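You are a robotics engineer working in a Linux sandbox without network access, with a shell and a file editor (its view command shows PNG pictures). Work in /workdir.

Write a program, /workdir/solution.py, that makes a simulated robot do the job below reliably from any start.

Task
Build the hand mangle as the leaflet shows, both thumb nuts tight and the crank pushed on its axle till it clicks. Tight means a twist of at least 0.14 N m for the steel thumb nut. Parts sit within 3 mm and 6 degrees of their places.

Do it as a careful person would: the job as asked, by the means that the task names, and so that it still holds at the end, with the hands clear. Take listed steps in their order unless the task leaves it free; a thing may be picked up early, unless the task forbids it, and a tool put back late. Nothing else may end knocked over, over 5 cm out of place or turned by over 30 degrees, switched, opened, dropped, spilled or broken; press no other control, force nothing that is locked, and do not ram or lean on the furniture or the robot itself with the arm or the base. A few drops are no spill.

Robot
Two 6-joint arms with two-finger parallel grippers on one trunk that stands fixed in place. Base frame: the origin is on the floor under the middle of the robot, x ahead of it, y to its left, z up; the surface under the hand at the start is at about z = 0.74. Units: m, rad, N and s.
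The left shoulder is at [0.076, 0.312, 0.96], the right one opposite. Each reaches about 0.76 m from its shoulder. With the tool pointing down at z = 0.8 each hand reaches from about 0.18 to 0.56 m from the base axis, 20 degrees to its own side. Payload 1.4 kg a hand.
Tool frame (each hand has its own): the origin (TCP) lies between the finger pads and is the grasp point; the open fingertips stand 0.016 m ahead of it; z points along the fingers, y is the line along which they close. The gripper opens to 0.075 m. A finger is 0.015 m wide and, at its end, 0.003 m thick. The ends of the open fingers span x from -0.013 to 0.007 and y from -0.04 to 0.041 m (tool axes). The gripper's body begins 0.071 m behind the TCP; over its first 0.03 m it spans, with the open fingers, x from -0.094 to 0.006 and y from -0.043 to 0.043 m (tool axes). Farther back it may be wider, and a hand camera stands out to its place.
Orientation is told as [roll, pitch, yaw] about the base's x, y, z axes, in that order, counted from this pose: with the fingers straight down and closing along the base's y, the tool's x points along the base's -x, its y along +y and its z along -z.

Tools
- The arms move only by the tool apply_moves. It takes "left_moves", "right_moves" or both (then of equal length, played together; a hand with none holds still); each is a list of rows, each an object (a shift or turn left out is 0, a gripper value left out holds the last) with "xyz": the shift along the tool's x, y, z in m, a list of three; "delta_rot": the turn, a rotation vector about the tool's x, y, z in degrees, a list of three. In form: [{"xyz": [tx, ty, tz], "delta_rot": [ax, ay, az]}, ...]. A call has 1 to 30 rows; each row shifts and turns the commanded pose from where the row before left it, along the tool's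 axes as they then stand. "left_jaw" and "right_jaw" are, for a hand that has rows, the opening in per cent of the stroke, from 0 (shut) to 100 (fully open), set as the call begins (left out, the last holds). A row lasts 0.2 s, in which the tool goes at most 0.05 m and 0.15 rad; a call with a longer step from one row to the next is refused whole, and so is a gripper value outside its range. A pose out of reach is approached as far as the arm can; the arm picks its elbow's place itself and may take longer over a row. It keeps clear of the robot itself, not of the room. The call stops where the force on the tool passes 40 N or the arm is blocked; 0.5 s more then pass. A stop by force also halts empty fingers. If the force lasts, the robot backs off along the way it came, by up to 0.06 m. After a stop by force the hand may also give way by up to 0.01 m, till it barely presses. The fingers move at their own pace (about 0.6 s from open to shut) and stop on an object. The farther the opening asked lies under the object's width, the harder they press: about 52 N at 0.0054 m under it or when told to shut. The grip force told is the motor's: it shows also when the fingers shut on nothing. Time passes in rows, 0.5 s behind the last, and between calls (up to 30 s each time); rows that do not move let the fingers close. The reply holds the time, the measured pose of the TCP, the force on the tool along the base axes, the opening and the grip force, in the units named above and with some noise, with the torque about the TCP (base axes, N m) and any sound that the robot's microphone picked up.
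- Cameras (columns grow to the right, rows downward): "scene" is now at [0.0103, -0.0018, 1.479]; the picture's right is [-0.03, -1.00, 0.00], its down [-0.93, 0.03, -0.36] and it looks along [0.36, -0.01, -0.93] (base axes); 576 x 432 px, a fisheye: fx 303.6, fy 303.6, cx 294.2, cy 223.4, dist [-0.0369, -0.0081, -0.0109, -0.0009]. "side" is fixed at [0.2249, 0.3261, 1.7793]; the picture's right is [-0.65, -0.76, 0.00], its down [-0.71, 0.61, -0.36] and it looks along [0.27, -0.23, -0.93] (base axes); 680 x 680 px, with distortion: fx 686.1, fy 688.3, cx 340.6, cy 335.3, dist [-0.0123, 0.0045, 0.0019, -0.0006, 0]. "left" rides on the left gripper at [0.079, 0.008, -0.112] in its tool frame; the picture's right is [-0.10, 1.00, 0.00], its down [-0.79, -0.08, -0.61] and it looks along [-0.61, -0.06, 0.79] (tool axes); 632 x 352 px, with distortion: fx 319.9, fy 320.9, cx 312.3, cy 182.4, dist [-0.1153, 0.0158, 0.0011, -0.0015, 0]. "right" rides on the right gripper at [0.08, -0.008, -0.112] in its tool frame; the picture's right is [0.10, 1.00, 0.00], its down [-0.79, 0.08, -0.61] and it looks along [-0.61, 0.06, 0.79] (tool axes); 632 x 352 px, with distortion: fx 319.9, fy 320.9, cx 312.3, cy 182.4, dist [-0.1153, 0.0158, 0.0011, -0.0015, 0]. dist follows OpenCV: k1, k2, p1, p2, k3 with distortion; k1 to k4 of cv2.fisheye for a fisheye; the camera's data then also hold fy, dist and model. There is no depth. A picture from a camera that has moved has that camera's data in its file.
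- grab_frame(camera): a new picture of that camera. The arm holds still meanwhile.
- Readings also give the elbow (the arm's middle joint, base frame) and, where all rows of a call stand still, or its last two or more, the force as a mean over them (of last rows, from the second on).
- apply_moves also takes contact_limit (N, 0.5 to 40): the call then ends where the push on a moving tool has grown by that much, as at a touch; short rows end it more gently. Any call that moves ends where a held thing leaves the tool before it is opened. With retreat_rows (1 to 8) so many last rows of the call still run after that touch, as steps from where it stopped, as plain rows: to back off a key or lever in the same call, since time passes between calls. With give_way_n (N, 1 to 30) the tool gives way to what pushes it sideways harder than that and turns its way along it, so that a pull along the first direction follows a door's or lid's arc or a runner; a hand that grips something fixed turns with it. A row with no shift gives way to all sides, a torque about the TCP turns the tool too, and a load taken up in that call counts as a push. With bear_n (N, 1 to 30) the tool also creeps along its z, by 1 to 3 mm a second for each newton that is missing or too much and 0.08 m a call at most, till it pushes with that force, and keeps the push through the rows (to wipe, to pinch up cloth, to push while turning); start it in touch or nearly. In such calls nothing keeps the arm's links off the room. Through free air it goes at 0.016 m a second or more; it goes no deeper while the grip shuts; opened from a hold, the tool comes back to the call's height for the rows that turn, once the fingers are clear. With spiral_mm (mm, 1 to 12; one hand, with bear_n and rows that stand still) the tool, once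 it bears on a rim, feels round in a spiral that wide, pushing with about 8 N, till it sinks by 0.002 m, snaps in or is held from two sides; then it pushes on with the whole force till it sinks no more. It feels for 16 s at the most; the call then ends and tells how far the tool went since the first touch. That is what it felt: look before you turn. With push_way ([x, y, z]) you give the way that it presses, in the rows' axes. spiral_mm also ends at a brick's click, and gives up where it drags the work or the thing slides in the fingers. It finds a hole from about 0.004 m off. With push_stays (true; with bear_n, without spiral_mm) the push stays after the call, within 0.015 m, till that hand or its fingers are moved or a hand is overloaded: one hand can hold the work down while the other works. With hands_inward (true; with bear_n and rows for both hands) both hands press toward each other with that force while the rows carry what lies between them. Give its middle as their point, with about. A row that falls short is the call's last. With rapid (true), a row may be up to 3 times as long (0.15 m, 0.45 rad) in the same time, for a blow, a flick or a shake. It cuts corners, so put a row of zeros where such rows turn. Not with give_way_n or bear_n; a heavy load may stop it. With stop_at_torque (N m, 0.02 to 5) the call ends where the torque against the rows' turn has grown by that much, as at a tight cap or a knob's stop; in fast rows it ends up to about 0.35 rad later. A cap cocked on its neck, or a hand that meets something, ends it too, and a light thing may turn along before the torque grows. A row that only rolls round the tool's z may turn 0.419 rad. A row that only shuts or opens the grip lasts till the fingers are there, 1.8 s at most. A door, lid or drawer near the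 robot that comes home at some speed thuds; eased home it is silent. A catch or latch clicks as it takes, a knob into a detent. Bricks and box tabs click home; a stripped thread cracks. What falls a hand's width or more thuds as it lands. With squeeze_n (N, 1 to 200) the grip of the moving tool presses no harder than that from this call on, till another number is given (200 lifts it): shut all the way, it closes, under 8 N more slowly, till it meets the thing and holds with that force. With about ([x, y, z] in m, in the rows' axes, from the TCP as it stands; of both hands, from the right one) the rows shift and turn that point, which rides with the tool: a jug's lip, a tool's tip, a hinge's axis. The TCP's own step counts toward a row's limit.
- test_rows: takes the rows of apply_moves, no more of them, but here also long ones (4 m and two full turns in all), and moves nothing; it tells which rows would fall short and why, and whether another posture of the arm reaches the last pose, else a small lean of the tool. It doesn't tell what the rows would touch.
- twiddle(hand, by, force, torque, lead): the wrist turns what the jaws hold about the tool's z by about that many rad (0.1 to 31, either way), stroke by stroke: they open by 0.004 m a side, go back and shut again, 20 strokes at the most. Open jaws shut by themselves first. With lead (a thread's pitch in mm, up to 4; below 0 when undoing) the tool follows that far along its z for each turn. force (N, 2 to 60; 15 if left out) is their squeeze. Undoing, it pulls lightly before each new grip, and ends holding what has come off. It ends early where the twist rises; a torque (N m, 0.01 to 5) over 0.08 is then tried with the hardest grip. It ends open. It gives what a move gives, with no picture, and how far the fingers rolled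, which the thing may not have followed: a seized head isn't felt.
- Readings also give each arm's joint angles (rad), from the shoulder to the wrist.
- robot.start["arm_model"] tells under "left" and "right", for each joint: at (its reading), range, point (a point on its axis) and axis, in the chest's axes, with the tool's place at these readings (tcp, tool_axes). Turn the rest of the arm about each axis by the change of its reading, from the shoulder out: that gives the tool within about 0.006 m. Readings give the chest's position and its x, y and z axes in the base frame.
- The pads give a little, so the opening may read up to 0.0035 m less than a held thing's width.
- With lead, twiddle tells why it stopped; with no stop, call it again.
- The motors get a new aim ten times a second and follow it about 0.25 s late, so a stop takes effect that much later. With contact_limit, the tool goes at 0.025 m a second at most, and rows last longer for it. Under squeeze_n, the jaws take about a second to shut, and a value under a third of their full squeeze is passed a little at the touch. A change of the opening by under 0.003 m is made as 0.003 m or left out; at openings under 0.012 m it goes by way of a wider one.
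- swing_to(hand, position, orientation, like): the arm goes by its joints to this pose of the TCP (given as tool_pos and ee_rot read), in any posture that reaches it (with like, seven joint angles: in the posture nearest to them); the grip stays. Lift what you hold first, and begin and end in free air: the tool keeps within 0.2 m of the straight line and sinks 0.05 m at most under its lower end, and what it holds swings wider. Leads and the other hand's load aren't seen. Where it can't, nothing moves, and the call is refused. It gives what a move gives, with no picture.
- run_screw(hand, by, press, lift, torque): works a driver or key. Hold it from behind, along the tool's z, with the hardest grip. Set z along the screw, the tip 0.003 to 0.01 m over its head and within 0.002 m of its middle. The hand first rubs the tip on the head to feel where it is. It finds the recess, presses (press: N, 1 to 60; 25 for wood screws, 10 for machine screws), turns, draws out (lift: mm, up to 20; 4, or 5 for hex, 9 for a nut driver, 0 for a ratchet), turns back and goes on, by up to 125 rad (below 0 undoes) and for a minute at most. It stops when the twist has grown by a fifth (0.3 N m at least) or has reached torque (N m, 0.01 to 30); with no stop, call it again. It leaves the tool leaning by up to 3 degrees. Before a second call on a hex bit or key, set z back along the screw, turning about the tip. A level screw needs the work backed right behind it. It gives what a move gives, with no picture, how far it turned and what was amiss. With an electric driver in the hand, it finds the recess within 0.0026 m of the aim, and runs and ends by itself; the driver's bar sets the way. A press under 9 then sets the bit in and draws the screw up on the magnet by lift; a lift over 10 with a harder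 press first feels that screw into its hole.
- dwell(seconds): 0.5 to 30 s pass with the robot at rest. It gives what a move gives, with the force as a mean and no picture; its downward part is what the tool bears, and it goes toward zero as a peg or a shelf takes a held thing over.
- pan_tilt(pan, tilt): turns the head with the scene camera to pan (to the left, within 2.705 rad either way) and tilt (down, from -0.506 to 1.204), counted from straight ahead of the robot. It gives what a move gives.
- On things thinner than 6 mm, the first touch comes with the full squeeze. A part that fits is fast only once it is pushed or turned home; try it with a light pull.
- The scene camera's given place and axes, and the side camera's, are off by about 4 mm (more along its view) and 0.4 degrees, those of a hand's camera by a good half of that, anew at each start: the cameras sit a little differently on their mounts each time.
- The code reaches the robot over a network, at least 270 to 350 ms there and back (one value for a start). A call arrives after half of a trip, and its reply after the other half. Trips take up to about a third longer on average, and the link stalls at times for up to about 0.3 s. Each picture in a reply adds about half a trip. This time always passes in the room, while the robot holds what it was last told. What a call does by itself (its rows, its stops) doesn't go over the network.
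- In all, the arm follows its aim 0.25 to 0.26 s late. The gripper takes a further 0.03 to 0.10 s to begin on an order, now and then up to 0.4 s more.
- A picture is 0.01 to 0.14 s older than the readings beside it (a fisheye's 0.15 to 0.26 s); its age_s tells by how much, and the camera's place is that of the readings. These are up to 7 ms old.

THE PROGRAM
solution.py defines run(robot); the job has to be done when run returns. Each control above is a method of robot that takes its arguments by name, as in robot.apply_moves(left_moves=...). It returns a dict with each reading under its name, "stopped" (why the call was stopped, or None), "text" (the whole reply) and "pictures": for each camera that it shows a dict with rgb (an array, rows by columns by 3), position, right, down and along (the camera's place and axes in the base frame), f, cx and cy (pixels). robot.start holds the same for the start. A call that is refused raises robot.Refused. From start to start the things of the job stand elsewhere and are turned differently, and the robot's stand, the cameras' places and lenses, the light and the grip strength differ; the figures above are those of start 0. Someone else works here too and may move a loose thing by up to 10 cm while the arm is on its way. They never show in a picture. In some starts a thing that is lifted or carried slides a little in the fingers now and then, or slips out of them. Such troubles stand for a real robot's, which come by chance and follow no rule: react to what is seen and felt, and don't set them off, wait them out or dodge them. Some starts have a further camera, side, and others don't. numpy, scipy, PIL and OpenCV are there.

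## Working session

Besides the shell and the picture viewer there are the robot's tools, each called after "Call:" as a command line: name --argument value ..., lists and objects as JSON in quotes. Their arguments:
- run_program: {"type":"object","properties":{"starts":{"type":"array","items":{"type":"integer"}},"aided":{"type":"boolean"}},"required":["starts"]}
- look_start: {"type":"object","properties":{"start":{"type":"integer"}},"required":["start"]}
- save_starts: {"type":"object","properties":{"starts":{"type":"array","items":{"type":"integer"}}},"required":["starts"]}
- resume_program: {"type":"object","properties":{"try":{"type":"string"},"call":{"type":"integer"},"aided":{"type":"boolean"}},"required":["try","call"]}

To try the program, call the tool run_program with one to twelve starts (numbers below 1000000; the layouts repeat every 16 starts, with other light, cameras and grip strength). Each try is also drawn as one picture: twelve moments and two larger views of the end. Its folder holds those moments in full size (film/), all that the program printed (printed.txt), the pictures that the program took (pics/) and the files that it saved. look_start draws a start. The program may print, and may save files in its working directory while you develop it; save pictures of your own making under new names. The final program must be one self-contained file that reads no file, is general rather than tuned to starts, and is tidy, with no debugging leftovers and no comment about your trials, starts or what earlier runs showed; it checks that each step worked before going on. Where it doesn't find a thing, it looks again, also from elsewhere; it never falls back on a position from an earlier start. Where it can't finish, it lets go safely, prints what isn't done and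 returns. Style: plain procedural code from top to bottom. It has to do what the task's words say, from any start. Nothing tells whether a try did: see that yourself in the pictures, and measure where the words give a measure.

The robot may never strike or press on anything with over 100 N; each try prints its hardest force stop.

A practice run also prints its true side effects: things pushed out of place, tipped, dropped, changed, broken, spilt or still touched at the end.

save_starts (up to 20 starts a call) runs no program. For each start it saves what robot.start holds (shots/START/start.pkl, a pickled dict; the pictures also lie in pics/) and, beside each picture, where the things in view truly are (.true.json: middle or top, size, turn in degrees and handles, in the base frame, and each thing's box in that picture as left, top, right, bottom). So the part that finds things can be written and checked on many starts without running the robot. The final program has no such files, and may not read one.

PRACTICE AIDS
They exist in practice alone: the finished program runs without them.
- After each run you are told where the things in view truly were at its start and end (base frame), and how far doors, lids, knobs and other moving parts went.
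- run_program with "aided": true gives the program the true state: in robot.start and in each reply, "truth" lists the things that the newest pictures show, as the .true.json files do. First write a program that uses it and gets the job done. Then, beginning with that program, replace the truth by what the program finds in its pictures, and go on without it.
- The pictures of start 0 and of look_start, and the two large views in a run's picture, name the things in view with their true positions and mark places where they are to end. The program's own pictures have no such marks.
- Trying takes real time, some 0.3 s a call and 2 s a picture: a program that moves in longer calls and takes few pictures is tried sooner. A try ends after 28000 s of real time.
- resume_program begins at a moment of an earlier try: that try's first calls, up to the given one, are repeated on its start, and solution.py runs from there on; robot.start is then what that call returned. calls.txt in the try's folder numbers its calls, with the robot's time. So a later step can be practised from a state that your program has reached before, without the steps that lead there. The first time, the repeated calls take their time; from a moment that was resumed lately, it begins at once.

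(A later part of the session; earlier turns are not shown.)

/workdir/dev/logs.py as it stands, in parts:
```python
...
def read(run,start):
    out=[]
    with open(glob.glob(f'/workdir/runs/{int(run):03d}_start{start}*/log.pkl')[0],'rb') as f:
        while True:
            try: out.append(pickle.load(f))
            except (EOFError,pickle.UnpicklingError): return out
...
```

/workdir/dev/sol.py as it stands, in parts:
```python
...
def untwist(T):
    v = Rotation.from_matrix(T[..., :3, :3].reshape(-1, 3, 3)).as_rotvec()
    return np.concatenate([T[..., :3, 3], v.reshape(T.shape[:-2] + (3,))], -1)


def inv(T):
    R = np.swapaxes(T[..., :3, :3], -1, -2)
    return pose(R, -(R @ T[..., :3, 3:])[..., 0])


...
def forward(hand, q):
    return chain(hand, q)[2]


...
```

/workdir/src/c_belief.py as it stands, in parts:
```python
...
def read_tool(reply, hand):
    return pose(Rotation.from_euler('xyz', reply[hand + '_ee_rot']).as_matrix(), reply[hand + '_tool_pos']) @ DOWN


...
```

```bash
cd /workdir; cat dev/harness.py dev/x_second.py dev/t_k.py dev/t_n.py mk; tail -n 30 runs/011_start1/say.txt; echo ------; tail -n 30 runs/011_start7/say.txt
```

```text
# ================= dev harness (never in the final program)
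import pickle, copy, time as _time, os, json, traceback
np.set_printoptions(precision=1, suppress=True, linewidth=200)
DEV = dict(calls=0, time=0, log=None, truth=None)


def _state():
    return dict(world=world, things=things, arms=arms)


def record(kind, **data):
    if DEV['log'] is None:
        DEV['log'] = open('log.pkl', 'wb')
    pickle.dump(dict(kind=kind, call=DEV['calls'], time=DEV['time'], **data), DEV['log'])
    DEV['log'].flush()


class Spy:
    def __init__(self, robot):
        self.robot, self.start, self.Refused = robot, robot.start, robot.Refused
        record('start', reply=robot.start)

    def __getattr__(self, name):
        def call(**k):
            r = getattr(self.robot, name)(**k)
            DEV['calls'] += 1
            DEV['time'] = r.get('time', DEV['time'])
            if name == 'grab_frame':
                DEV['truth'] = r.get('truth')
                for t in DEV['truth'] or []:
                    if t['name'] == 'pressure bar' and abs(t['centre'][2] - .766) < .0015 and 'bar' in things and not things['bar']['hand'] and not DEV.get('bar_moved'):
                        DEV['board'] = shift(t['centre']) @ turn(EZ, ((t['yaw'] + 180) % 180 - 90) * DEG) @ at(190, 10, -15)
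            DEV['bar_moved'] = DEV.get('bar_moved') or 'bar' in things and things['bar']['hand']
            if name == 'grab_frame':
                record('picture', reply=r, state=_state(), camera=k['camera'])
            else:
                record('move', name=name, reply=r, aims={h: a['aim'] for h, a in arms.items()},
                       options={a: b for a, b in k.items() if not a.endswith('_moves')},
                       rows={a: b for a, b in k.items() if a.endswith('_moves')})
            if r.get('stopped'):
                say('STOPPED', name, r['stopped'])
            return r
        return call


def say(*a):
    print(f"[{DEV['calls']} {DEV['time']:.0f}s]", *a, file=open("say.txt", "a"))


TRUE_NAMES = dict(pan='drip pan', frame='side frame', lower_bearing='lower bearing', upper_bearing='upper bearing', buffer='rubber buffer',
                  lower_roller='lower roller', upper_roller='upper roller', bar='pressure bar', apron='feed apron', nut='steel thumb nut', crank='mangle crank')


def true_of(name):
    """the nearest true thing of that kind, in the board's frame"""
    T = DEV['truth'] or []
    if 'board' not in DEV or name not in things:
        return None
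    c = [(move(inv(DEV['board']), np.array(t['centre'])), t) for t in T if t['name'] == TRUE_NAMES.get(KINDS[name])]
    if not c:
        return None
    p, t = min(c, key=lambda o: np.linalg.norm(o[0] - middle(name)))
    return f"true {p * 1e3} yaw {t['yaw']} tilt {t['tilt']} est-true {(middle(name) - p) * 1e3}"


def _watch(name, after):
    inner = globals()[name]

    def outer(*a, **k):
        try:
            r = inner(*a, **k)
        except Stopped as e:
            if not getattr(e, 'said', False):
                say('Stopped in', name, e)
                e.said = True
            raise
        try:
            after(r, *a, **k)
        except Exception as e:
            say('watch failed', name, repr(e))
        return r
    globals()[name] = outer


def _lateral(name, step, plan):
    T = seating(name, step, plan)
    m = miss(plan['hand'], T, leading_points(name, T))
    return m.mean(0) * 1e3, round(np.linalg.norm(np.cross(m, way_in(KINDS[name])), axis=1).max() * 1e3, 1)


def _lean(T):
    return round(np.degrees(np.arccos(-T[2, 2])))


_watch('find', lambda r, robot, name: say('find', name, r, r and middle(name) * 1e3, true_of(name)))
_watch('direct_plan', lambda p, name, step, later=None: say('PLAN', step, name, p['hand'], 'score %.2f' % p['score'], 'w %.0f' % (p['width'] * 1e3), 'drop', p['drop'], 'lean', _lean(own_pose(name) @ p['take']), _lean(p['goal'])))
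_watch('staging_plan', lambda p, name, step, later=None: say('STAGE', name, middle(name) * 1e3, 'up', own_pose(name)[2, :3], p and (p['hand'], round(p['score'], 1), p['rest'][:3, 3] * 1e3, p['rest'][2, :3], _lean(own_pose(name) @ p['take']), _lean(p['goal']))))
_watch('come_to', lambda r, robot, hand, name, plan: r or say(' come_to failed', name, name in things and middle(name) * 1e3))
_watch('pick', lambda r, robot, name, plan: say(' pick', r, 'o %.1f' % (arms[plan['hand']]['opening'] * 1e3)))
_watch('lay_down', lambda r, robot, name, plan: say(' laid', name in things and middle(name) * 1e3, true_of(name)))
_watch('retrace', lambda r, pic, name, sigma: say(' retrace', name, np.array(r) * 10))
_watch('line_up', lambda r, robot, name, step, plan, nudge: say(' lined', nudge * 1e3, *_lateral(name, step, plan), true_of(name)))
_watch('sink', lambda r, robot, name, step, plan, end: say(' sink', r, *_lateral(name, step, plan)))
_watch('release', lambda r, robot, name, step, plan: say(' RELEASE', name, r, r and round(displacement(name) * 1e3, 1), true_of(name)))
_watch('drag_board', lambda r, robot, goal, tol: say('DRAG', r, board_error(goal) * 1e3, untwist(inv(stand())) * 1e3, true_of('base'), DEV.get('board', np.eye(4))[:3, 3] * 1e3))
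_watch('haul', lambda r, robot, grips, step, forces: say(' haul %.1f' % (r * 1e3), np.array(list(forces.values())), [miss(h, grips[h], PINCH_AT * EZ) * 1e3 for h in SIDE], untwist(inv(stand()))[[0, 1, 5]] * 1e3, untwist(DEV.get('board', np.eye(4)))[[0, 1, 5]] * 1e3, [_lean(tool(h)) for h in SIDE]))
_watch('try_step', lambda *a: None)
_watch('gather', lambda *a: None)
_watch('free_hands', lambda *a: say('freed'))


def screw_on(robot, name, step, plan):
    hand = plan['hand']
    record('mark', state=_state(), what='nut', name=name, step=step, plan=plan)
    play(robot, {hand: pushing(hand, tool(hand), -3 * EZ)})
    check_grip(robot, hand, name)
    say('nut gap', gap_left(name, step, plan) * 1e3)
    for k in range(4):
        r = note(robot.twiddle(hand=hand, by=31, force=15, torque=.25, lead=1))
        say('twiddle', r['stopped'], [l for l in r['text'].split('\n') if not l.startswith(('left', 'right', 'chest', 'head', 'time'))], tool(hand)[:3, 3] * 1e3)
        lose_aim(hand)
        look(robot, hand)
        say('truth', true_of(name))
        if 'twist' in r['text'] or r['stopped']:
            break
    plan['drop'] = .004
    release(robot, name, step, plan)
    things[name]['seat'] = SEATS[step][1]
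    return True


def run(robot):
    robot = Spy(robot)
    begin(robot.start)
    play(robot, {h: between([arms[h]['q'], raised(arms[h]['q'], .1), park_pose(h)], np.r_[.5, np.linspace(1, 2, 14), 2, 2]) for h in SIDE})
    find_board(robot)
    survey(robot)
    say('missing', find_missing(robot))
    work = inv(at(440, 28, 751) @ turn(EZ, -6 * DEG))
    for name in sorted(loose(), key=lambda n: -shape_of(n)['radius']):
        persist(robot, 6, gather, name, stand() @ inv(work))
    world['home'] = stand()
    if not persist(robot, 2, drag_board, work, .006):
        return
    robot.grab_frame(camera='scene')
    say('board', untwist(DEV['board']) * 1e3)
    for step in range(len(SEATS)):
        record('mark', state=_state(), what='step', step=step)
        if not persist(robot, 5, try_step, step):
            say('GAVE UP', step)
            break
    record('end', state=_state())
"""list the calls of a run: t_k.py run start first last"""
import sys,numpy as np,sol,logs
np.set_printoptions(precision=1,suppress=True,linewidth=200)
L=logs.read(sys.argv[1],sys.argv[2]);a,b=int(sys.argv[3]),int(sys.argv[4])
for r in L:
    if r['kind']=='picture': logs.restore(r['state'])
    if not a<=r['call']<=b: continue
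    if r['kind']=='move':
        R=r['reply'];hs=[k[:-6] for k in r['rows']] or [r['options'].get('hand','left')]
        s=f"{r['call']:3d} {r['time']:6.1f} {r['name'][:5]} "
        for h in hs:
            q=sol.inverse(h,sol.read_tool(R,h))[0]
            if sol.arms: sol.arms[h]['q']=q;sol.arms[h]['aim']=r['aims'][h];p=sol.tool(h)[:3,3]*1e3
            else: p=0
            s+=f"{h[0]} n{len(r['rows'].get(h+'_moves',[]))} p{p} lag{((q-r['aims'][h])*1e3).round().astype(int)} F{np.array(R[h+'_contact_force'])} o{R[h+'_opening']*1e3:.1f} g{R[h+'_gripper_force']:.0f} "
        print(s,{k:(round(v,1) if isinstance(v,float) else v) for k,v in r['options'].items() if k not in('like','position','orientation')} or '',R['stopped'] or '')
    elif r['kind']=='picture': print(f"{r['call']:3d} {r['time']:6.1f} PIC",r['camera'])
"""overlay sheet of logged pictures: t_n.py run start call[,call..] [zoom] [box] - belief as it was after the picture"""
import sys,numpy as np,sol,logs,draw,copy
L=logs.read(sys.argv[1],sys.argv[2]);calls=[int(c) for c in sys.argv[3].split(',')];z=float(sys.argv[4]) if len(sys.argv)>4 else 1
box=eval(sys.argv[5]) if len(sys.argv)>5 else None
P=[r for r in L if r['kind']=='picture'];ims=[]
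for c in calls:
    r=[r for r in P if r['call']>=c][0];logs.restore(r['state']);sol.album.clear()
    pic=sol.look(logs.Tape(r),r['camera']) if r['camera']!='scene' else sol.digest(sol.take_picture(logs.Tape(r),'scene'))
    print(r['call'],round(pic['match'],2),{k:(round(float(m),2),round(a)) for k,(m,a) in pic['matches'].items()})
    ims.append(draw.label(draw.overlay(pic,z,box=box),str(r['call'])))
draw.sheet(ims,max(1,min(len(ims),int(1300/ims[0].shape[1]))))
#!/bin/bash
# ./mk [dev files...]: solution.py = src/*.py (+ dev files); dev/sol.py = src only, for offline tests
cd /workdir
cat src/*.py > dev/sol.py
cat src/*.py "$@" > solution.py
python3 -m py_compile solution.py && wc -l solution.py
[39 106s]  retrace pan [7.2 0.2]
[39 106s]  laid [-199.8 -266.8   13.9] true [-200. -266.   14.] yaw 180.0 tilt 0 est-true [ 0.2 -0.8 -0.1]
[39 106s] STAGE lower_bearing_2 [-262.2  118.5    4.7] up [0.7 0.  0.7] ('left', np.float64(6.3), array([-200.,  150.,    0.]), array([0., 0., 1.]), 22, 20)
[46 130s]  pick True o 25.5
[54 145s]  laid [-198.   148.7    9.4] true [-199.  150.    9.] yaw 30.0 tilt 0 est-true [ 1.  -1.3  0.4]
[54 145s] STAGE buffer_2 [  58.6 -405.9   -3. ] up [-0. -0.  1.] ('right', np.float64(4.6), array([-104., -170.,    0.]), array([0., 0., 1.]), 40, 40)
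[58 160s]  retrace pan [7.5 3.3]
[61 169s]  pick True o 15.4
[63 173s]  retrace pan [10.6  1.7]
[63 173s]  retrace buffer_2 [7.6 3.8]
[70 185s]  retrace buffer_2 [12.2  8.9]
[70 185s]  laid [-111.9 -172.4    8. ] true [-112. -173.    8.] yaw -138.0 tilt 0 est-true [ 0.1  0.6 -0. ]
[84 218s]  haul 3.2 [8.8 9.5] [array([-1. ,  1.5, -0.1]), array([0. , 0.1, 0.2])] [591.7 -27.1   4.8] [595. -30.   0.] [1, 42]
[87 221s]  haul 1.1 [ 9.9 12.4] [array([ 0.4,  0.2, -0.3]), array([ 0.1,  0.1, -0. ])] [589.9 -25.3   5.7] [595. -30.   0.] [1, 42]
[90 225s]  haul 0.5 [12.1 15.3] [array([ 0.3,  0.2, -0.2]), array([ 0.1,  0.1, -0. ])] [589.5 -25.1   5.3] [595. -30.   0.] [1, 42]
[93 228s]  haul 2.2 [13.8 17.1] [array([ 0.6,  0.7, -0.3]), array([ 0.1,  0.2, -0. ])] [588.3 -25.    6.3] [595. -30.   0.] [1, 42]
[94 232s] STOPPED apply_moves stopped in row 5 (right hand): the arm was blocked; the commanded pose is now the measured one
[94 232s] Stopped in haul stopped in row 5 (right hand): the arm was blocked; the commanded pose is now the measured one
[101 243s] freed
[118 280s]  retrace buffer_2 [3.1 0.4]
[118 280s]  haul 2.8 [9.3 9.5] [array([0.7, 2.9, 0.5]), array([-2.8, -0.1, -0.4])] [581.  -24.7 -20.8] [587.1 -27.3 -17.5] [9, 42]
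[121 284s]  retrace buffer_2 [7.2 0.3]
[121 284s]  haul 1.2 [10.9 10.6] [array([0.7, 2.8, 0.3]), array([-2.7, -0.1, -0.3])] [579.9 -24.2 -20.9] [587.1 -27.3 -17.5] [9, 41]
[124 287s]  retrace buffer_2 [10.3  0.3]
[124 287s]  haul 0.8 [12.3 12.3] [array([0.8, 2.8, 0.2]), array([-0.4, -0.1, -0.3])] [578.1 -23.9 -21.7] [586.1 -27.3 -17.5] [9, 41]
[127 290s]  haul 0.8 [14.1 14.8] [array([0.8, 2.8, 0.3]), array([-0.4, -0.1, -0.3])] [577.4 -23.6 -22.1] [586.1 -27.3 -17.5] [9, 41]
[130 293s]  haul 2.5 [15.2 16.5] [array([0.2, 3.1, 0.3]), array([-0.4, -0.1, -0.3])] [576.4 -23.4 -20.5] [586.1 -27.3 -17.5] [9, 41]
[133 297s]  haul 0.9 [16.6 19. ] [array([0.9, 2.8, 0.3]), array([-0.4, -0.1, -0.3])] [575.2 -22.9 -21. ] [586.1 -27.3 -17.5] [9, 41]
[134 301s] STOPPED apply_moves stopped in row 5 (right hand): the arm was blocked; the commanded pose is now the measured one
[134 301s] Stopped in haul stopped in row 5 (right hand): the arm was blocked; the commanded pose is now the measured one
------
[43 132s] find pan True [  -1.1 -336.4    9. ] true [  -3. -335.    9.] yaw 0.0 tilt 0 est-true [ 1.9 -1.4  0. ]
[43 132s] STAGE apron [  -0.  -255.4   27.8] up [0. 0. 1.] ('right', np.float64(6.5), array([-104., -138.,    0.]), array([0., 0., 1.]), 10, 10)
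[50 152s]  pick True o 39.2
[58 166s]  laid [-106.4 -138.1   27.8] true [-107. -138.   28.] yaw 90.0 tilt 0 est-true [ 0.6 -0.1 -0.2]
[58 166s] STAGE upper_bearing_2 [-247.   -58.5   13.9] up [0. 0. 1.] ('left', np.float64(6.4), array([-136.,  150.,    0.]), array([0., 0., 1.]), 0, 0)
[66 196s]  pick True o 25.2
[74 211s]  laid [-134.7  151.4   13.9] true [-135.  152.   14.] yaw 60.0 tilt 0 est-true [ 0.3 -0.6 -0.1]
[74 211s] STAGE nut_2 [-163.3 -379.1    8.5] up [-0.  0.  1.] ('right', np.float64(6.8), array([-136., -330.,    0.]), array([0., 0., 1.]), 0, 0)
[82 236s]  pick True o 23.4
[90 249s]  laid [-137.1 -329.3    8.5] true [-138. -330.    8.] yaw -169.0 tilt 0 est-true [0.9 0.7 0.5]
[94 260s]  retrace lower_roller [3.6 5.3]
[104 281s]  retrace pan [7.3 6.9]
[104 281s]  haul 3.6 [8.  9.5] [array([-0.3,  0.2, -0.5]), array([-0.4, -1.1,  0.6])] [541.5  22.9   2.8] [545.  20.   0.] [11, 1]
[107 284s]  haul 0.8 [ 9.9 12.5] [array([-0.2,  0.2, -0.5]), array([-0.3, -0.9,  0.2])] [540.9  23.1   2. ] [545.  20.   0.] [11, 2]
[108 288s] STOPPED apply_moves stopped in row 5 (right hand): the arm was blocked; the commanded pose is now the measured one
[108 288s] Stopped in haul stopped in row 5 (right hand): the arm was blocked; the commanded pose is now the measured one
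[115 299s] freed
[121 310s]  retrace upper_roller [10.9  1.8]
[121 310s]  retrace upper_bearing_2 [5.7 1.2]
[121 310s]  retrace lower_bearing_2 [4.5 0.4]
[121 310s]  retrace lower_roller [3.8 0.5]
[134 348s]  retrace lower_roller [4.3 1.2]
[135 348s]  haul 2.8 [8.7 9.7] [array([ 0.7, -1.1,  1.2]), array([-0.3,  0.6,  1.2])] [539.9  25.4   3.1] [545.  20.   0.] [9, 1]
[137 351s]  retrace lower_roller [4.2 1. ]
[138 351s]  haul 1.1 [10.3 12.2] [array([ 0.7, -1.1,  1. ]), array([-0.3,  0.7,  1.1])] [538.9  25.6   2.6] [545.  20.   0.] [9, 1]
[140 354s]  retrace lower_roller [3.  0.9]
[141 354s]  haul 1.3 [11.6 15.1] [array([ 0.7, -1.1,  1.2]), array([-0.3,  0.7,  1.1])] [537.7  25.8   4.1] [545.  20.   0.] [9, 1]
[144 357s]  haul 0.5 [14.4 17.9] [array([ 0.4, -1.1,  1.5]), array([-0.3,  0.7,  1.1])] [538.   26.    1.1] [544.  20.   0.] [8, 1]
[145 361s] STOPPED apply_moves stopped in row 5 (right hand): the arm was blocked; the commanded pose is now the measured one
[145 361s] Stopped in haul stopped in row 5 (right hand): the arm was blocked; the commanded pose is now the measured one
```

```bash
cd /workdir/dev; python3 t_k.py 11 1 78 102; echo; python3 t_k.py 11 1 128 136; echo;  python3 t_k.py 11 7 100 110;  python3 t_k.py 11 7 139 146
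```

```text
 78  210.2 apply r n11 p[ -47.3 -256.2   44.3] lag[ -4 -18  15  16  -8  -8] F[-2.   0.7  0.6] o40.3 g0   
 79  210.2 PIC right
 80  214.2 apply r n13 p[ -32.9 -254.7   19.1] lag[ -2 -21  13  20  -5  -7] F[-1.9 -0.1  1.6] o40.3 g0   
 81  216.0 apply r n4 p[ -32.7 -255.4   19.1] lag[ -3 -20  12  20  -4  -9] F[-5.1 -1.4  1.4] o27.3 g56  {'right_jaw': 0.0, 'squeeze_n': 200} 
 82  217.8 apply l n5 p[-128.1  341.7   17.9] lag[  25   -7  -36 -127  -87   33] F[ 8.5 -4.4  1.7] o44.4 g56 r n5 p[ -36.3 -254.5   17.4] lag[ -23    1  -45 -143   33  -24] F[ 8.6 -4.3  0.4] o27.3 g56   
 83  217.8 PIC left
 84  217.8 PIC right
 85  221.4 apply l n5 p[-126.4  340.7   16.1] lag[  31  -40  -43 -169  -99   34] F[ 7.4 -5.   4. ] o44.4 g56 r n5 p[ -33.8 -255.    16.9] lag[ -27    1  -27 -200   46  -28] F[ 8.6 -5.5  0.3] o27.3 g56   
 86  221.4 PIC left
 87  221.4 PIC right
 88  224.8 apply l n5 p[-125.7  340.3   17.6] lag[  35   -9  -48 -190 -113   41] F[11.1 -6.9  2.3] o44.4 g56 r n5 p[ -33.  -254.9   18.3] lag[ -34   -5  -46 -239   63  -31] F[10.7 -5.2 -0.2] o27.3 g56   
 89  224.8 PIC left
 90  224.8 PIC right
 91  227.7 apply l n5 p[-126.7  340.5   16. ] lag[  43  -47  -57 -225 -130   47] F[11.2 -7.6  4.7] o44.4 g56 r n5 p[ -36.5 -254.6   16. ] lag[ -41  -11  -81 -289   78  -35] F[17.1 -6.5 -0.5] o27.3 g56   
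 92  227.7 PIC left
 93  227.7 PIC right
 94  231.7 apply l n5 p[-123.9  341.7   18.1] lag[  43  -24  -55 -269 -157   25] F[-0.5  0.4 -1.8] o44.4 g56 r n5 p[ -39.9 -254.1   20.6] lag[ -39  -43  -72 -311  103  -16] F[2.3 0.9 0.4] o27.3 g56   stopped in row 5 (right hand): the arm was blocked; the commanded pose is now the measured one
 95  233.1 dwell l n0 p[-123.   342.3   18. ] lag[ 1 -3  0 -4 -4  0] F[ 0.6 -0.1 -0.9] o44.4 g56  {'seconds': 0.6} 
 96  234.4 apply l n2 p[-123.2  342.3   18.1] lag[ 1 -5  4 -3 -2  1] F[-1.4 -0.7 -0.8] o44.4 g56   
 97  235.8 apply l n2 p[-123.   342.3   18.1] lag[ 1 -6  5 -6 -2  1] F[ 1.1  0.5 -0.2] o51.5 g0  {'left_jaw': 68.5} 
 98  238.0 apply l n7 p[-130.3  343.9   48.8] lag[ 4 30 10  3 -7 13] F[-0.2 -0.3 -1.5] o51.5 g0   
 99  239.2 apply r n2 p[ -39.2 -252.2   20.7] lag[ 3 -3 -2  3  5  3] F[ 1.1 -0.5  0.8] o27.3 g56   
100  240.8 apply r n2 p[ -41.  -252.2   19.7] lag[ 3 -3  0 10  6  3] F[-0.2 -0.1 -0.2] o34.1 g0  {'right_jaw': 45.7} 
101  243.0 apply r n7 p[ -71.9 -254.7   36.3] lag[ -5  27 -11   3  -9  -7] F[ 2.2 -0.5 -1.1] o34.1 g0   
102  244.0 swing r n0 p[ -72.4 -254.7   36.2] lag[ -4  27 -10   6  -7  -6] F[ 1.7 -0.8 -0.9] o34.1 g0  {'hand': 'right'} 

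128  293.4 apply l n5 p[-126.8  340.2   16.1] lag[  44  -57  -57 -249 -114    5] F[13.3 -7.5  6.4] o44.4 g56 r n5 p[ -36.4 -254.7   15.9] lag[ -45   -6  -77 -273   78  -34] F[14.4 -6.8 -0.1] o27.3 g56   
129  293.4 PIC left
130  293.4 PIC right
131  296.9 apply l n5 p[-125.1  340.1   16.8] lag[  47  -60  -63 -263 -126    6] F[12.4 -7.8  6.1] o44.4 g56 r n5 p[ -34.6 -254.6   16.2] lag[ -48  -12  -87 -305   92  -35] F[17.2 -7.4 -0.1] o27.3 g56   
132  296.9 PIC left
133  296.9 PIC right
134  300.8 apply l n5 p[-128.8  344.3   19.1] lag[  43  -29  -61 -278 -138  -13] F[-2.5  0.1 -3.3] o44.4 g56 r n5 p[ -47.3 -251.4   21.9] lag[ -43  -55  -77 -289  123  -10] F[ 2.   1.1 -0.1] o27.3 g56   stopped in row 5 (right hand): the arm was blocked; the commanded pose is now the measured one

100  277.6 apply r n13 p[ -27.1 -254.7   17.3] lag[  5 -23 -26  23 -11  -5] F[-0.3 -0.5  3.8] o41.3 g0   
101  279.4 apply r n4 p[ -27.  -254.8   17.3] lag[  5 -22 -28  24 -10  -5] F[1.1 0.6 4.4] o27.3 g53  {'right_jaw': 0.0, 'squeeze_n': 200} 
102  281.2 apply l n5 p[-129.7  277.9   19. ] lag[   6    2  -41 -157  -10   25] F[ 7.  -2.9  3.3] o44.4 g53 r n5 p[ -30.8 -255.7   17.9] lag[  -3  -13  -49 -143   14  -16] F[11.   0.6  3.3] o27.3 g53   
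103  281.2 PIC left
104  281.2 PIC right
105  284.5 apply l n5 p[-126.8  277.    19.1] lag[  13    8  -49 -190  -42   30] F[ 8.9 -5.2  0.6] o44.4 g53 r n5 p[ -28.2 -256.6   17.7] lag[ -10  -15  -63 -208   41  -21] F[12.  -0.5  1.2] o27.3 g53   
106  284.5 PIC left
107  284.5 PIC right
108  287.9 apply l n5 p[-123.1  274.5   20.1] lag[  18  -26  -48 -229  -58   33] F[-0.8  1.  -2.8] o44.4 g53 r n5 p[ -24.6 -256.9   17.9] lag[ -15  -57  -33 -274   55  -21] F[-2.   0.1 -3.2] o27.3 g52   stopped in row 5 (right hand): the arm was blocked; the commanded pose is now the measured one
109  289.3 dwell l n0 p[-123.4  277.    19.5] lag[-7 10 -1 -7  8 -1] F[ 0.5 -0.8 -0.4] o44.4 g52  {'seconds': 0.6} 
110  290.5 apply l n2 p[-123.3  277.    19.6] lag[-8 11 -3 -4  8 -2] F[ 0.5 -0.9  0. ] o44.4 g52   
139  354.2 apply l n5 p[-125.6  337.7   17.1] lag[  23  -48  -55 -195  -81   28] F[11.4 -3.7  6.1] o44.4 g53 r n5 p[ -29.  -255.9   15.9] lag[ -17  -74  -44 -256   49  -12] F[ 7.5 -2.   6. ] o27.3 g54   
140  354.2 PIC left
141  354.2 PIC right
142  357.3 apply l n5 p[-122.6  338.4   19.2] lag[  25  -16  -47 -210  -91   30] F[12.6 -4.2  2.2] o44.4 g53 r n5 p[ -28.8 -255.6   17. ] lag[ -20  -81  -54 -310   58  -12] F[10.8 -2.4  7.1] o27.3 g54   
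143  357.3 PIC left
144  357.3 PIC right
145  360.7 apply l n5 p[-121.7  335.3   18.2] lag[  36  -63  -40 -275 -112   35] F[-1.3  1.7 -2.6] o44.4 g53 r n5 p[ -24.9 -256.6   18. ] lag[ -25  -87  -76 -371   70  -11] F[ 0.3  0.5 -1.1] o27.3 g53   stopped in row 5 (right hand): the arm was blocked; the commanded pose is now the measured one
```

```bash
cd /workdir; cat src/d_spotting.py
```

```text
# ---------------------------------------------------------------- spotting things by colour and outline

# Red over green, blue over green and brightness, as logarithms against the board's brown: mean and spread.
COLOURS = dict(
    brown=((0, 0, -.1), (.07, .09, .4)), wood=((-.05, -.14, .5), (.09, .1, .3)), red=((.78, 0, 0), (.2, .16, .6)),
    brass=((.15, -.75, 0), (.16, .27, .6)), black=((-.19, .16, -.9), (.09, .09, .4)),
    steel=((-.24, .18, .4), (.09, .09, .6)), grey=((-.25, .2, .2), (.09, .09, .4)),
    cream=((-.23, .08, .85), (.08, .09, .25)),
    blue=((-.65, .6, 0), (.2, .2, .6)), green=((-.72, -.08, -.3), (.2, .15, .6)))
ON_FLAT = np.array([1, 1, .05, .05, .05, 1])
BEARINGS = unit(np.random.default_rng(0).normal(size=(6000, 3)))
BEARINGS = BEARINGS[peaks(np.zeros(len(BEARINGS)), BEARINGS, .17, 400)]
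templates = {}


def evenly(weights, count):
    total = np.cumsum(weights)
    return np.searchsorted(total, (np.arange(count) + .5) / count * total[-1])


def template(kind):
    """For each bearing: points on the shape's visible edges, on its main colour and just around it, with directions."""
    if kind not in templates:
        body, rng, rows = SHAPES[kind], np.random.default_rng(0), []
        colour, E = body['pieces'][0]['colour'], body['edges']
        faces = np.concatenate([c['faces'] for c in body['pieces'] if c['colour'] == colour])
        normals = np.cross(faces[:, 1] - faces[:, 0], faces[:, 2] - faces[:, 0])
        chosen = evenly(np.linalg.norm(normals, axis=1), 400)
        surface, normals = np.einsum('ni,nij->nj', rng.dirichlet([1, 1, 1], 400), faces[chosen]), unit(normals[chosen])
        normals *= np.sign(outside(body['pieces'], surface + 1e-4 * normals))[:, None]
        cloud = rng.choice(SKIN[kind], 300) + rng.normal(size=(300, 3)) * 4 * MM
        for eye in body['mid'] + .25 * BEARINGS:
            posed = [(body, shift(-eye))]
            i = facing_edges(body, eye)
            i = i[~hidden(E[i, :3] - eye, posed)]
            i = i[evenly(edge_weight(E[i], eye) * E[i, 14] * np.linalg.norm(np.cross(E[i, 3:6], unit(E[i, :3] - eye)), axis=1), 56)]
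            j = evenly(~hidden(surface - eye, posed) * np.abs(normals @ unit(eye - body['mid'])) + 1e-9, 16)
            rows.append(np.vstack([E[i, :3], surface[j], cloud[evenly(~hidden(3 * (cloud - eye), posed), 16)],
                                   E[i, 3:6], unit(E[i, 6:9] + E[i, 9:12]), normals[j]]))
        H = ConvexHull(body['V'])
        sides = np.diff(H.points[H.simplices], axis=1)
        area = np.linalg.norm(np.cross(sides[:, 0], sides[:, 1]), axis=1)
        templates[kind] = dict(points=np.array(rows, np.float32), colour=colour, feet=H.equations[evenly(area, 200), :3],
                               skin=skin(body['pieces'], max(3, body['radius'] / MM / 8)))
    return templates[kind]


def tint(pic, colour):
    """How likely each pixel is to have that colour rather than the board's or the table's."""
    if 'shades' not in pic:
        r, g, b = np.log(cv2.GaussianBlur(pic['image'], (0, 0), .8) + 10).transpose(2, 0, 1)
        shades = np.dstack([r - g, b - g, (r + g + b) / 3])
        C = move(inv(camera(pic)), grid(np.arange(-240, 95, 10), np.arange(-375, 355, 10), [0]) * MM)
        C = C[in_picture(pic, C)]
        C = C[~hidden(C, bodies(pic).values())]
        if len(C) > 20:
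            world['brown'] = np.median(sample(shades, project(pic, C)), axis=0)
        pic['shades'] = shades - world['brown']
    likely = {name: np.exp(-.5 * (((pic['shades'] - COLOURS[name][0]) / COLOURS[name][1]) ** 2).sum(2))
              for name in {colour, 'brown', 'wood'}}
    return (likely[colour] / (sum(likely.values()) + .02)).astype(np.float32)


def ground_spots(pic):
    """Every other pixel, where its ray meets the work's level, how far off, and whether a part could lie there."""
    if 'spots' not in pic:
        rows, columns = pic['rgb'].shape[:2]
        uv, view = grid(np.arange(0, rows, 2), np.arange(0, columns, 2))[:, ::-1], camera(pic)
        C = np.c_[(uv - [pic['cx'], pic['cy']]) / pic['f'], np.ones(len(uv))]
        for _ in range(6):
            C[:, :2] += (uv - project(pic, C)) / pic['f']
        depth = (view[2, 3] - .01) / np.maximum(-C @ view[2, :3], 1e-3)
        spots = move(view, C * depth[:, None])
        possible = (np.abs(move(inv(table()), spots)[:, :2] + [.025, 0]) < [.285, .56]).all(1) & (depth < .5)
        possible &= ~hidden(C * depth[:, None], [(dict(pieces=[LEAFLET]), inv(view) @ table())])
        on_board = ground_gaps(move(view, C * (depth * view[2, 3] / (view[2, 3] - .01))[:, None])) < .005
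        pic['spots'] = uv, spots, depth, *(cv2.resize(np.float32(mask.reshape(-1, columns // 2)), (columns, rows))
                                           for mask in (possible, on_board))
    return pic['spots']


def unclaimed(pic, colour, but, lying=True):
    """Two maps of a colour's tint where no known shape accounts for it; the second also leaves out the table's."""
    claimed = np.zeros(pic['rgb'].shape[:2], np.uint8)
    alike = dict(steel=('grey', 'cream', 'black'), grey=('steel', 'cream', 'black'), brass=('wood',)).get(colour, ()) + (colour,)
    for name, (body, M) in bodies(pic).items():
        for c in body['pieces'] if name != but and name not in lost() else ():
            C = move(M, np.vstack([c['V'], c['faces'].mean(1)]))
            if (c['colour'] in alike or name == 'palm' or name in FINGER_NAMES) and C[:, 2].min() > 0:
                cv2.fillConvexPoly(claimed, cv2.convexHull(project(pic, C).clip(-4000, 4000).astype(np.int32)), 1)
    possible, on_board = ground_spots(pic)[3:]
    tinted = tint(pic, colour) * (possible if lying else 1) * (1 - .8 * cv2.dilate(claimed, np.ones((5, 5))))
    return np.pad([tinted, tinted * (on_board if colour == 'wood' else 1)], ((0, 0), (1, 1), (1, 1)))


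def posed_template(pic, kind, M):
    """For poses M in the camera's frame: the template's points, its edges' directions and the points' weights."""
    M = M.astype(np.float32)
    rows = template(kind)['points'][((inv(M)[:, :3, 3] - SHAPES[kind]['mid']) @ BEARINGS.T).argmax(1)]
    rows = rows @ M[:, :3, :3].transpose(0, 2, 1)
    return rows[:, :88] + M[:, None, :3, 3], rows[:, 88:144], lit(rows[:, 144:] @ pic['up'])


def likeness(pic, kind, M, colours, width):
    """For poses M in the camera's frame: how well edges are found, and the colour within and around the shape."""
    C, along, weights = posed_template(pic, kind, M)
    normal = (along * C[:, :56, 2:] - C[:, :56] * along[..., 2:])[..., 1::-1] * np.float32([1, -1])
    uv = project(pic, C)
    return (support(widened(pic, width), direction_bins(normal), uv[:, :56], weights[:, :56] if kind == 'nut' else None),
            support(colours, 0, uv[:, 56:72], weights[:, 56:]), support(colours, 1, uv[:, 72:]))


def ground_gaps(P):
    """The height of points over table, board or base."""
    x, y = P[..., 0] / MM, P[..., 1] / MM
    on_board = (x > BOARD_X[0]) & (x < BOARD_X[1]) & (y > BOARD_Y[0]) & (y < BOARD_Y[1])
    return P[..., 2] - np.where((x > -75) & (x < 44) & (np.abs(y) < 129), BASE_TOP, np.where(on_board, 0, TABLE_Z)) * MM


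def settled(kind, T, eye, points):
    """The poses T moved along the line of sight until they rest on the ground."""
    sight = move(T, SHAPES[kind]['mid']) - eye
    for _ in range(2):
        T = shift(sight * (ground_gaps(move(T, points)).min(1) / np.maximum(-sight[:, 2], .02)).clip(-.5, .5)[:, None]) @ T
    return T


def wobble(kind, T):
    """How far a pose is from resting on points all round its middle (m)."""
    P = move(T, template(kind)['skin'])
    gaps, aside = ground_gaps(P), (P - P.mean(0)) @ turns(EZ, 12)[:, :3, 0].T
    return (np.abs(gaps)[:, None] + .5 * np.maximum(-aside, 0)).min(0).max()


def usual_foot(kind):
    return EX if kind == 'crank' else -EZ


def usualness(kind, T, flat):
    return flat * np.where(T[..., 2, :3] @ usual_foot(kind) < -.99, .12, .05)


def scattered(pic, kind, colours, count, rng):
    """Resting poses drawn where the picture has the shape's colour, and which of them lie flat."""
    body = SHAPES[kind]
    uv, spots, depth = ground_spots(pic)[:3]
    blobs = np.stack([cv2.blur(.4 * colours[0] + .6 * colours[1], (size, size)) for size in (9, 15, 25, 41)])
    weight = blobs[np.digitize(min(body['radius'], .02) * pic['f'] / depth, (12, 20, 32)), uv[:, 1] + 1, uv[:, 0] + 1]
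    if weight.max() < .25:
        return None, None
    spots = spots[evenly((weight * (weight > .2)) ** 3 * np.minimum(depth, .5) ** 2, count)]
    flat = rng.random(count) < (.35 if body['radius'] < .03 else .9)
    feet = np.where(flat[:, None], rng.choice(template(kind)['feet'], count), unit(rng.normal(size=(count, 3))))
    feet[flat & (rng.random(count) < .5)] = usual_foot(kind)
    axis = unit(np.cross(feet, -EZ) + 1e-9 * EX)
    R = turn(EZ, rng.uniform(0, 2 * np.pi, count)) @ spin(axis * np.arccos(-feet[:, 2:].clip(-1, 1)))
    anchor = rng.choice(SKIN[kind], count) if body['radius'] > .03 else body['mid']
    return shift(spots) @ R @ shift(-anchor), flat


def bred(pic, kind, view, T, freedom, colours, rng, resting):
    """Breeds poses, each free along the axes it is given in, toward those that look like the picture."""
    body = SHAPES[kind]
    points = template(kind)['skin']
    points = points[ConvexHull(points).vertices][:60] if resting else None
    for width in (11, 9, 7, 5, 5, 3):
        T = settled(kind, T, view[:3, 3], points) if resting else T
        edges, within, around = np.hstack([likeness(pic, kind, batch, colours, width)
                                           for batch in np.array_split(inv(view) @ T, len(T) // 500 + 1)])
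        score = edges + .4 * within - .3 * around + .4 * usualness(kind, T, freedom[:, 3] == 0)
        mids, size = move(T, body['mid']), body['radius']
        best = peaks(score, np.c_[mids / size, T[:, :3, 2], np.abs(T[:, :3, 0]), freedom[:, 3]], width / 40, 24)
        if width > 3:
            best = np.repeat(best, 50)
            step = width / 3 * np.linalg.norm(mids[best] - view[:3, 3], axis=1)[:, None] / pic['f']
            x = rng.normal(size=(len(best), 6)) * step * np.r_[1, 1, 1, np.ones(3) * 1.5 / size] * freedom[best]
            x[::50] = 0
            T, freedom = shift(mids[best]) @ twist(x) @ shift(-mids[best]) @ T[best], freedom[best]
    return T[best[:8]], freedom[best[:8]]


def judged(pic, name, M, doubt, colours):
    """Fits a thing from the guess M. Returns the pose, a rating (about 1 if it is there) and that rating's weight."""
    kind, others = KINDS[name], {key: item for key, item in bodies(pic).items() if key not in (name, *lost())}
    M, match, amount = fit_one(pic, SHAPES[kind], M, doubt, others)
    C, along, weights = (part[0] for part in posed_template(pic, kind, M[None]))
    uv, clear = project(pic, C), in_picture(pic, C) & ~hidden(C * .97, others.values())
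    within = support(colours, 0, uv[56:72], weights[56:] * clear[56:72] + 1e-3)
    around = support(colours, 1, uv[72:], clear[72:] + 1e-3)
    return M, match + .4 * within - .3 * around, clear[:56].mean() ** 2 * min(np.sqrt(amount / 60), 1.5)


def spot(pic, name, colours):
    """The likeliest resting places of a thing in a picture: (rating, pose, spread, bonus for a likely pose)."""
    kind, view, rng = KINDS[name], camera(pic), np.random.default_rng(0)
    T, flat = scattered(pic, kind, colours, 14000, rng)
    if T is None:
        return []
    found = []
    for T, freedom in zip(*bred(pic, kind, view, T, np.where(flat[:, None], [1, 1, 0, 0, 0, 1], 1.), colours, rng, True)):
        flat = freedom[3] == 0
        sigma = spread(2, 2 / SHAPES[kind]['radius']) * (ON_FLAT if flat else 1)
        M, rating, weight = judged(pic, name, inv(view) @ T, own_doubt(kind, T, sigma), colours)
        T = settled(kind, (view @ M)[None], view[:3, 3], template(kind)['skin'])[0]
        bonus = usualness(kind, T, flat) - np.clip(30 * (wobble(kind, T) - .0015), 0, .15)
        found.append(((rating + bonus - .7) * weight, T, sigma, bonus))
    return found


def discover(name, pictures):
    """Takes a thing to lie where the pictures speak for it most, if anywhere. Returns the weight of their word."""
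    kind, options = KINDS[name], []
    things.pop(name, None)
    colours = [unclaimed(pic, template(kind)['colour'], name) for pic in pictures]
    for pic, tinted in zip(pictures, colours):
        if name not in pic:
            pic[name] = spot(pic, name, tinted)
        options += [option for option in pic[name] if option[0] > -.05]
    if not options:
        return 0
    places = np.array([np.r_[move(T, SHAPES[kind]['mid']) * 50, T[:3, 2], np.abs(T[:3, 0])] for rating, T, sigma, bonus in options])
    votes = []
    for i in peaks(np.array([option[0] for option in options]), places, .12, 10):
        rating, T, sigma, bonus = options[i]
        fits = [judged(pic, name, inv(camera(pic)) @ T, own_doubt(kind, T, sigma / 2), tinted) for pic, tinted in zip(pictures, colours)]
        votes.append((sum((rating + bonus - .7) * weight for M, rating, weight in fits), T, sigma))
    vote, T, sigma = max(votes, key=lambda option: option[0])
    if vote > .05:
        put(name, T, sigma)
    return vote


def retrace(pic, name, sigma):
    """Searches round a thing's believed pose for a better one. Returns its rating and that rating's weight."""
    kind, thing, rng = KINDS[name], things[name], np.random.default_rng(0)
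    colours, T = unclaimed(pic, template(kind)['colour'], name, False), own_pose(name)
    view = T @ inv(bodies(pic)[name][1])
    M, rating, weight = judged(pic, name, inv(view) @ T, own_doubt(kind, T, spread(.3, 3)), colours)
    mid = move(T, SHAPES[kind]['mid'])
    trials = about(mid, twist(rng.normal(size=(5000, 6)) * sigma)) @ T
    freedom = np.tile(sigma / np.repeat([sigma[:3].max(), sigma[3:].max()], 3), (len(trials), 1))
    for guess in bred(pic, kind, view, trials, freedom, colours, rng, False)[0][:4]:
        fit = judged(pic, name, inv(view) @ guess, own_doubt(kind, guess, sigma / 4), colours)
        if fit[1] > rating + .08 and fit[2] > .6 * weight:
            M, rating, weight = fit
            put(name, view @ M, sigma / 5, thing['hand'], thing['seat'])
    return rating, weight


def loose():
    return [name for name, thing in things.items() if not thing['hand'] and thing['seat'] is None and name != 'base']


def look(robot, hand):
    """Takes a picture with a hand and learns from it. A loose thing that is not where it was is sought, or forgotten."""
    pic = digest(take_picture(robot, hand))
    if pic['sound']:
        album[:] = album[-11:] + [pic]
        for name in loose():
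            match, amount = pic['matches'].get(name, (1, 0))
            if match < .45 and amount > 12:
                rating, weight = retrace(pic, name, spread(4, 4 / shape_of(name)['radius']) * ON_FLAT)
                if rating < .65 and weight > .5:
                    album[:] = [pic]
                    if discover(name, album) < .2:
                        things.pop(name, None)
    return pic
```

```bash
cd /workdir/dev; cat > t_o.py <<'E'
"""tracking error at each call of the hauls"""
import sys,numpy as np,sol,logs
np.set_printoptions(precision=1,suppress=True,linewidth=200)
for st in sys.argv[2:]:
    L=logs.read(sys.argv[1],st);prev=None
    for r in L:
        if r['kind']=='move' and len(r['rows'])==2:
            R=r['reply'];s=f"{r['call']:3d} "
            for h in sol.SIDE:
                T=sol.read_tool(R,h);C=sol.forward(h,r['aims'][h]);x=sol.untwist(sol.inv(T)@C)
                s+=f"{h[0]} err {np.linalg.norm(x[:3])*1e3:.0f} mm {np.linalg.norm(x[3:]):.2f} rad  d={(C[:3,3]-T[:3,3])*1e3} F {np.array(R[h+'_contact_force'])} | "
            print(s,R['stopped'] and 'STOP')
            if R['stopped']: print(R['text'][:300])
E
python3 t_o.py 11 1 7; grep -n "blocked" -r ../runs/*/printed.txt | head; cat logs.py; ls ../runs/011_start1
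```

```text
  1 l err 7 mm 0.03 rad  d=[5.6 4.2 0.7] F [-1.3 -2.2 -1.6] | r err 3 mm 0.03 rad  d=[ 0.6 -0.1  3.1] F [ 1.9 -1.3  0.9] |  None
 82 l err 51 mm 0.19 rad  d=[-45.3  23.7  -0.1] F [ 8.5 -4.4  1.7] | r err 59 mm 0.19 rad  d=[-49.9  15.2 -27.4] F [ 8.6 -4.3  0.4] |  None
 85 l err 70 mm 0.27 rad  d=[-64.5  26.7  -7.9] F [ 7.4 -5.   4. ] | r err 65 mm 0.23 rad  d=[-56.1  19.  -27.3] F [ 8.6 -5.5  0.3] |  None
 88 l err 72 mm 0.27 rad  d=[-65.1  30.6   4. ] F [11.1 -6.9  2.3] | r err 86 mm 0.30 rad  d=[-74.8  23.3 -36.3] F [10.7 -5.2 -0.2] |  None
 91 l err 91 mm 0.35 rad  d=[-83.8  34.7  -4.6] F [11.2 -7.6  4.7] | r err 118 mm 0.39 rad  d=[-104.6   26.4  -48. ] F [17.1 -6.5 -0.5] |  None
 94 l err 96 mm 0.38 rad  d=[-88.5  37.5   7.1] F [-0.5  0.4 -1.8] | r err 131 mm 0.44 rad  d=[-113.9   27.9  -57.8] F [2.3 0.9 0.4] |  STOP
time: 231.7
left_tool_pos: [0.4654, 0.3167, 0.7679]
left_ee_rot: [-0.007, -0.035, -0.049]
left_contact_force: [-0.5, 0.4, -1.8]
left_torque: [-0.08, -0.17, -0.06]
left_opening: 0.0444
left_gripper_force: 56.2
left_joint angles: [-0.037, 0.862, 0.0, 1.454, 0.791, 1.562, -0.084]
left_elbow: [0.28, 0.3
116 l err 47 mm 0.18 rad  d=[-40.9  21.3   6.6] F [ 9.7 -4.2  2.6] | r err 55 mm 0.18 rad  d=[-47.   14.1 -24.2] F [10.4 -2.1  1. ] |  None
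119 l err 59 mm 0.23 rad  d=[-53.9  20.5  11.1] F [11.  -4.6 -0.3] | r err 61 mm 0.22 rad  d=[-51.9  20.1 -25.7] F [ 9.5 -5.5 -0.7] |  None
122 l err 73 mm 0.31 rad  d=[-69.2  23.3   1.2] F [ 9.6 -5.8  5. ] | r err 70 mm 0.25 rad  d=[-60.2  22.1 -29.1] F [11.  -5.4  0.2] |  None
125 l err 81 mm 0.34 rad  d=[-76.7  26.7   2.4] F [11.2 -7.1  5.9] | r err 95 mm 0.31 rad  d=[-83.7  23.8 -39.1] F [14.3 -5.2 -0.3] |  None
128 l err 89 mm 0.38 rad  d=[-83.3  30.4   6.2] F [13.3 -7.5  6.4] | r err 111 mm 0.37 rad  d=[-98.5  27.2 -43.9] F [14.4 -6.8 -0.1] |  None
131 l err 95 mm 0.40 rad  d=[-88.6  32.7   7.6] F [12.4 -7.8  6.1] | r err 126 mm 0.42 rad  d=[-112.4   29.2  -48.6] F [17.2 -7.4 -0.1] |  None
134 l err 93 mm 0.39 rad  d=[-84.6  32.2  20.6] F [-2.5  0.1 -3.3] | r err 132 mm 0.44 rad  d=[-115.9   28.8  -57.2] F [ 2.   1.1 -0.1] |  STOP
time: 300.8
left_tool_pos: [0.4563, 0.3247, 0.7675]
left_ee_rot: [-0.005, 0.171, -0.064]
left_contact_force: [-2.5, 0.1, -3.3]
left_torque: [-0.07, -0.18, -0.04]
left_opening: 0.0444
left_gripper_force: 56.3
left_joint angles: [-0.044, 1.042, 0.0, 1.161, 1.11, 1.583, -0.108]
left_elbow: [0.3079, 0.3
  1 l err 3 mm 0.02 rad  d=[ 2.6 -0.   1.9] F [1.5 0.4 1. ] | r err 7 mm 0.03 rad  d=[ 5.3 -4.2  1.9] F [-0.3  0.6  0.2] |  None
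102 l err 55 mm 0.20 rad  d=[-55.1   4.1  -3.7] F [ 7.  -2.9  3.3] | r err 51 mm 0.21 rad  d=[-50.8  -2.8  -3.6] F [11.   0.6  3.3] |  None
105 l err 66 mm 0.24 rad  d=[-65.4  11.5  -2. ] F [ 8.9 -5.2  0.6] | r err 71 mm 0.29 rad  d=[-70.9   2.3   0.5] F [12.  -0.5  1.2] |  None
108 l err 83 mm 0.31 rad  d=[-80.7  15.7  -8.6] F [-0.8  1.  -2.8] | r err 85 mm 0.37 rad  d=[-84.4   4.5  -3.5] F [-2.   0.1 -3.2] |  STOP
time: 287.9
left_tool_pos: [0.418, 0.2974, 0.7698]
left_ee_rot: [-0.022, -0.218, 0.045]
left_contact_force: [-0.8, 1.0, -2.8]
left_torque: [-0.12, -0.14, -0.01]
left_opening: 0.0444
left_gripper_force: 53.1
left_joint angles: [-0.003, 0.565, 0.0, 1.979, 0.377, 1.557, 0.04]
left_elbow: [0.2211, 0.301
133 l err 46 mm 0.18 rad  d=[-44.1   9.7   9.5] F [ 7.8 -2.3 -0.9] | r err 47 mm 0.20 rad  d=[-46.9   2.3   4. ] F [ 9.4 -1.2 -0.3] |  None
136 l err 66 mm 0.27 rad  d=[-65.3   8.2   0.8] F [ 9.6 -3.2  4.5] | r err 73 mm 0.31 rad  d=[-71.9   3.2 -13.9] F [10.2 -2.   5.7] |  None
139 l err 74 mm 0.31 rad  d=[-73.7   9.9   3.1] F [11.4 -3.7  6.1] | r err 88 mm 0.38 rad  d=[-87.2   3.2 -12. ] F [ 7.5 -2.   6. ] |  None
142 l err 72 mm 0.29 rad  d=[-69.2  13.1  13.3] F [12.6 -4.2  2.2] | r err 103 mm 0.45 rad  d=[-102.8    3.3   -7.5] F [10.8 -2.4  7.1] |  None
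145 l err 91 mm 0.39 rad  d=[-88.3  16.9  11.4] F [-1.3  1.7 -2.6] | r err 123 mm 0.54 rad  d=[-122.5    4.    -3.3] F [ 0.3  0.5 -1.1] |  STOP
time: 360.7
left_tool_pos: [0.4162, 0.3628, 0.7672]
left_ee_rot: [0.009, 0.131, 0.045]
left_contact_force: [-1.3, 1.7, -2.6]
left_torque: [0.02, -0.19, -0.01]
left_opening: 0.0444
left_gripper_force: 52.8
left_joint angles: [-0.152, 0.864, 0.0, 1.496, 0.911, 1.592, -0.105]
left_elbow: [0.2782, 0.333
import pickle,glob,numpy as np,copy
import sol
def read(run,start):
    out=[]
    with open(glob.glob(f'/workdir/runs/{int(run):03d}_start{start}*/log.pkl')[0],'rb') as f:
        while True:
            try: out.append(pickle.load(f))
            except (EOFError,pickle.UnpicklingError): return out
def restore(state):
    for k,v in copy.deepcopy(state).items():
        d=getattr(sol,k);d.clear();d.update(v)
class Tape:
    """hands recorded pictures to take_picture"""
    def __init__(s,rec=None): s.rec=rec
    def grab_frame(s,camera): return s.rec['reply']
    def pan_tilt(s,**k): return s.last
    def dwell(s,**k): return s.last
def replay(L):
    """re-runs the belief over a survey log; yields each hand picture before it is digested"""
    sol.begin(L[0]['reply']);tape=Tape()
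    for rec in L[1:]:
        if rec['kind']=='move':
            sol.note(rec['reply']);tape.last=rec['reply']
            for h,a in rec['aims'].items(): sol.arms[h]['aim']=a
        elif rec['kind']=='picture':
            tape.rec=rec
            if rec['camera']=='scene': sol.find_board(tape)
            else: yield sol.take_picture(tape,rec['camera'])
NAMES={'drip pan':'pan','side frame':'frame','lower bearing':'lower_bearing','upper bearing':'upper_bearing','rubber buffer':'buffer','lower roller':'lower_roller','upper roller':'upper_roller','pressure bar':'bar','feed apron':'apron','steel thumb nut':'nut','mangle crank':'crank'}
def layout(s):
    """true middles on the board at the start: (kind, middle, yaw, tilt), and the board origin"""
    import json
    out=[]
    for f in glob.glob(f'/workdir/shots/{s%16}/pics/*.true.json'):
        for t in json.load(open(f))['things']:
            if t['name'] in NAMES and not any(o['centre']==t['centre'] for o in out): out.append(t)
    o=np.array([t['centre'] for t in out if t['name']=='pressure bar'][0])+[.19,.01,-.015]
    return [(NAMES[t['name']],np.array(t['centre'])-o,t['yaw'],t['tilt']) for t in out],o
calls.txt
film
film.png
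log.pkl
pics
printed.txt
say.txt
solution.py
```

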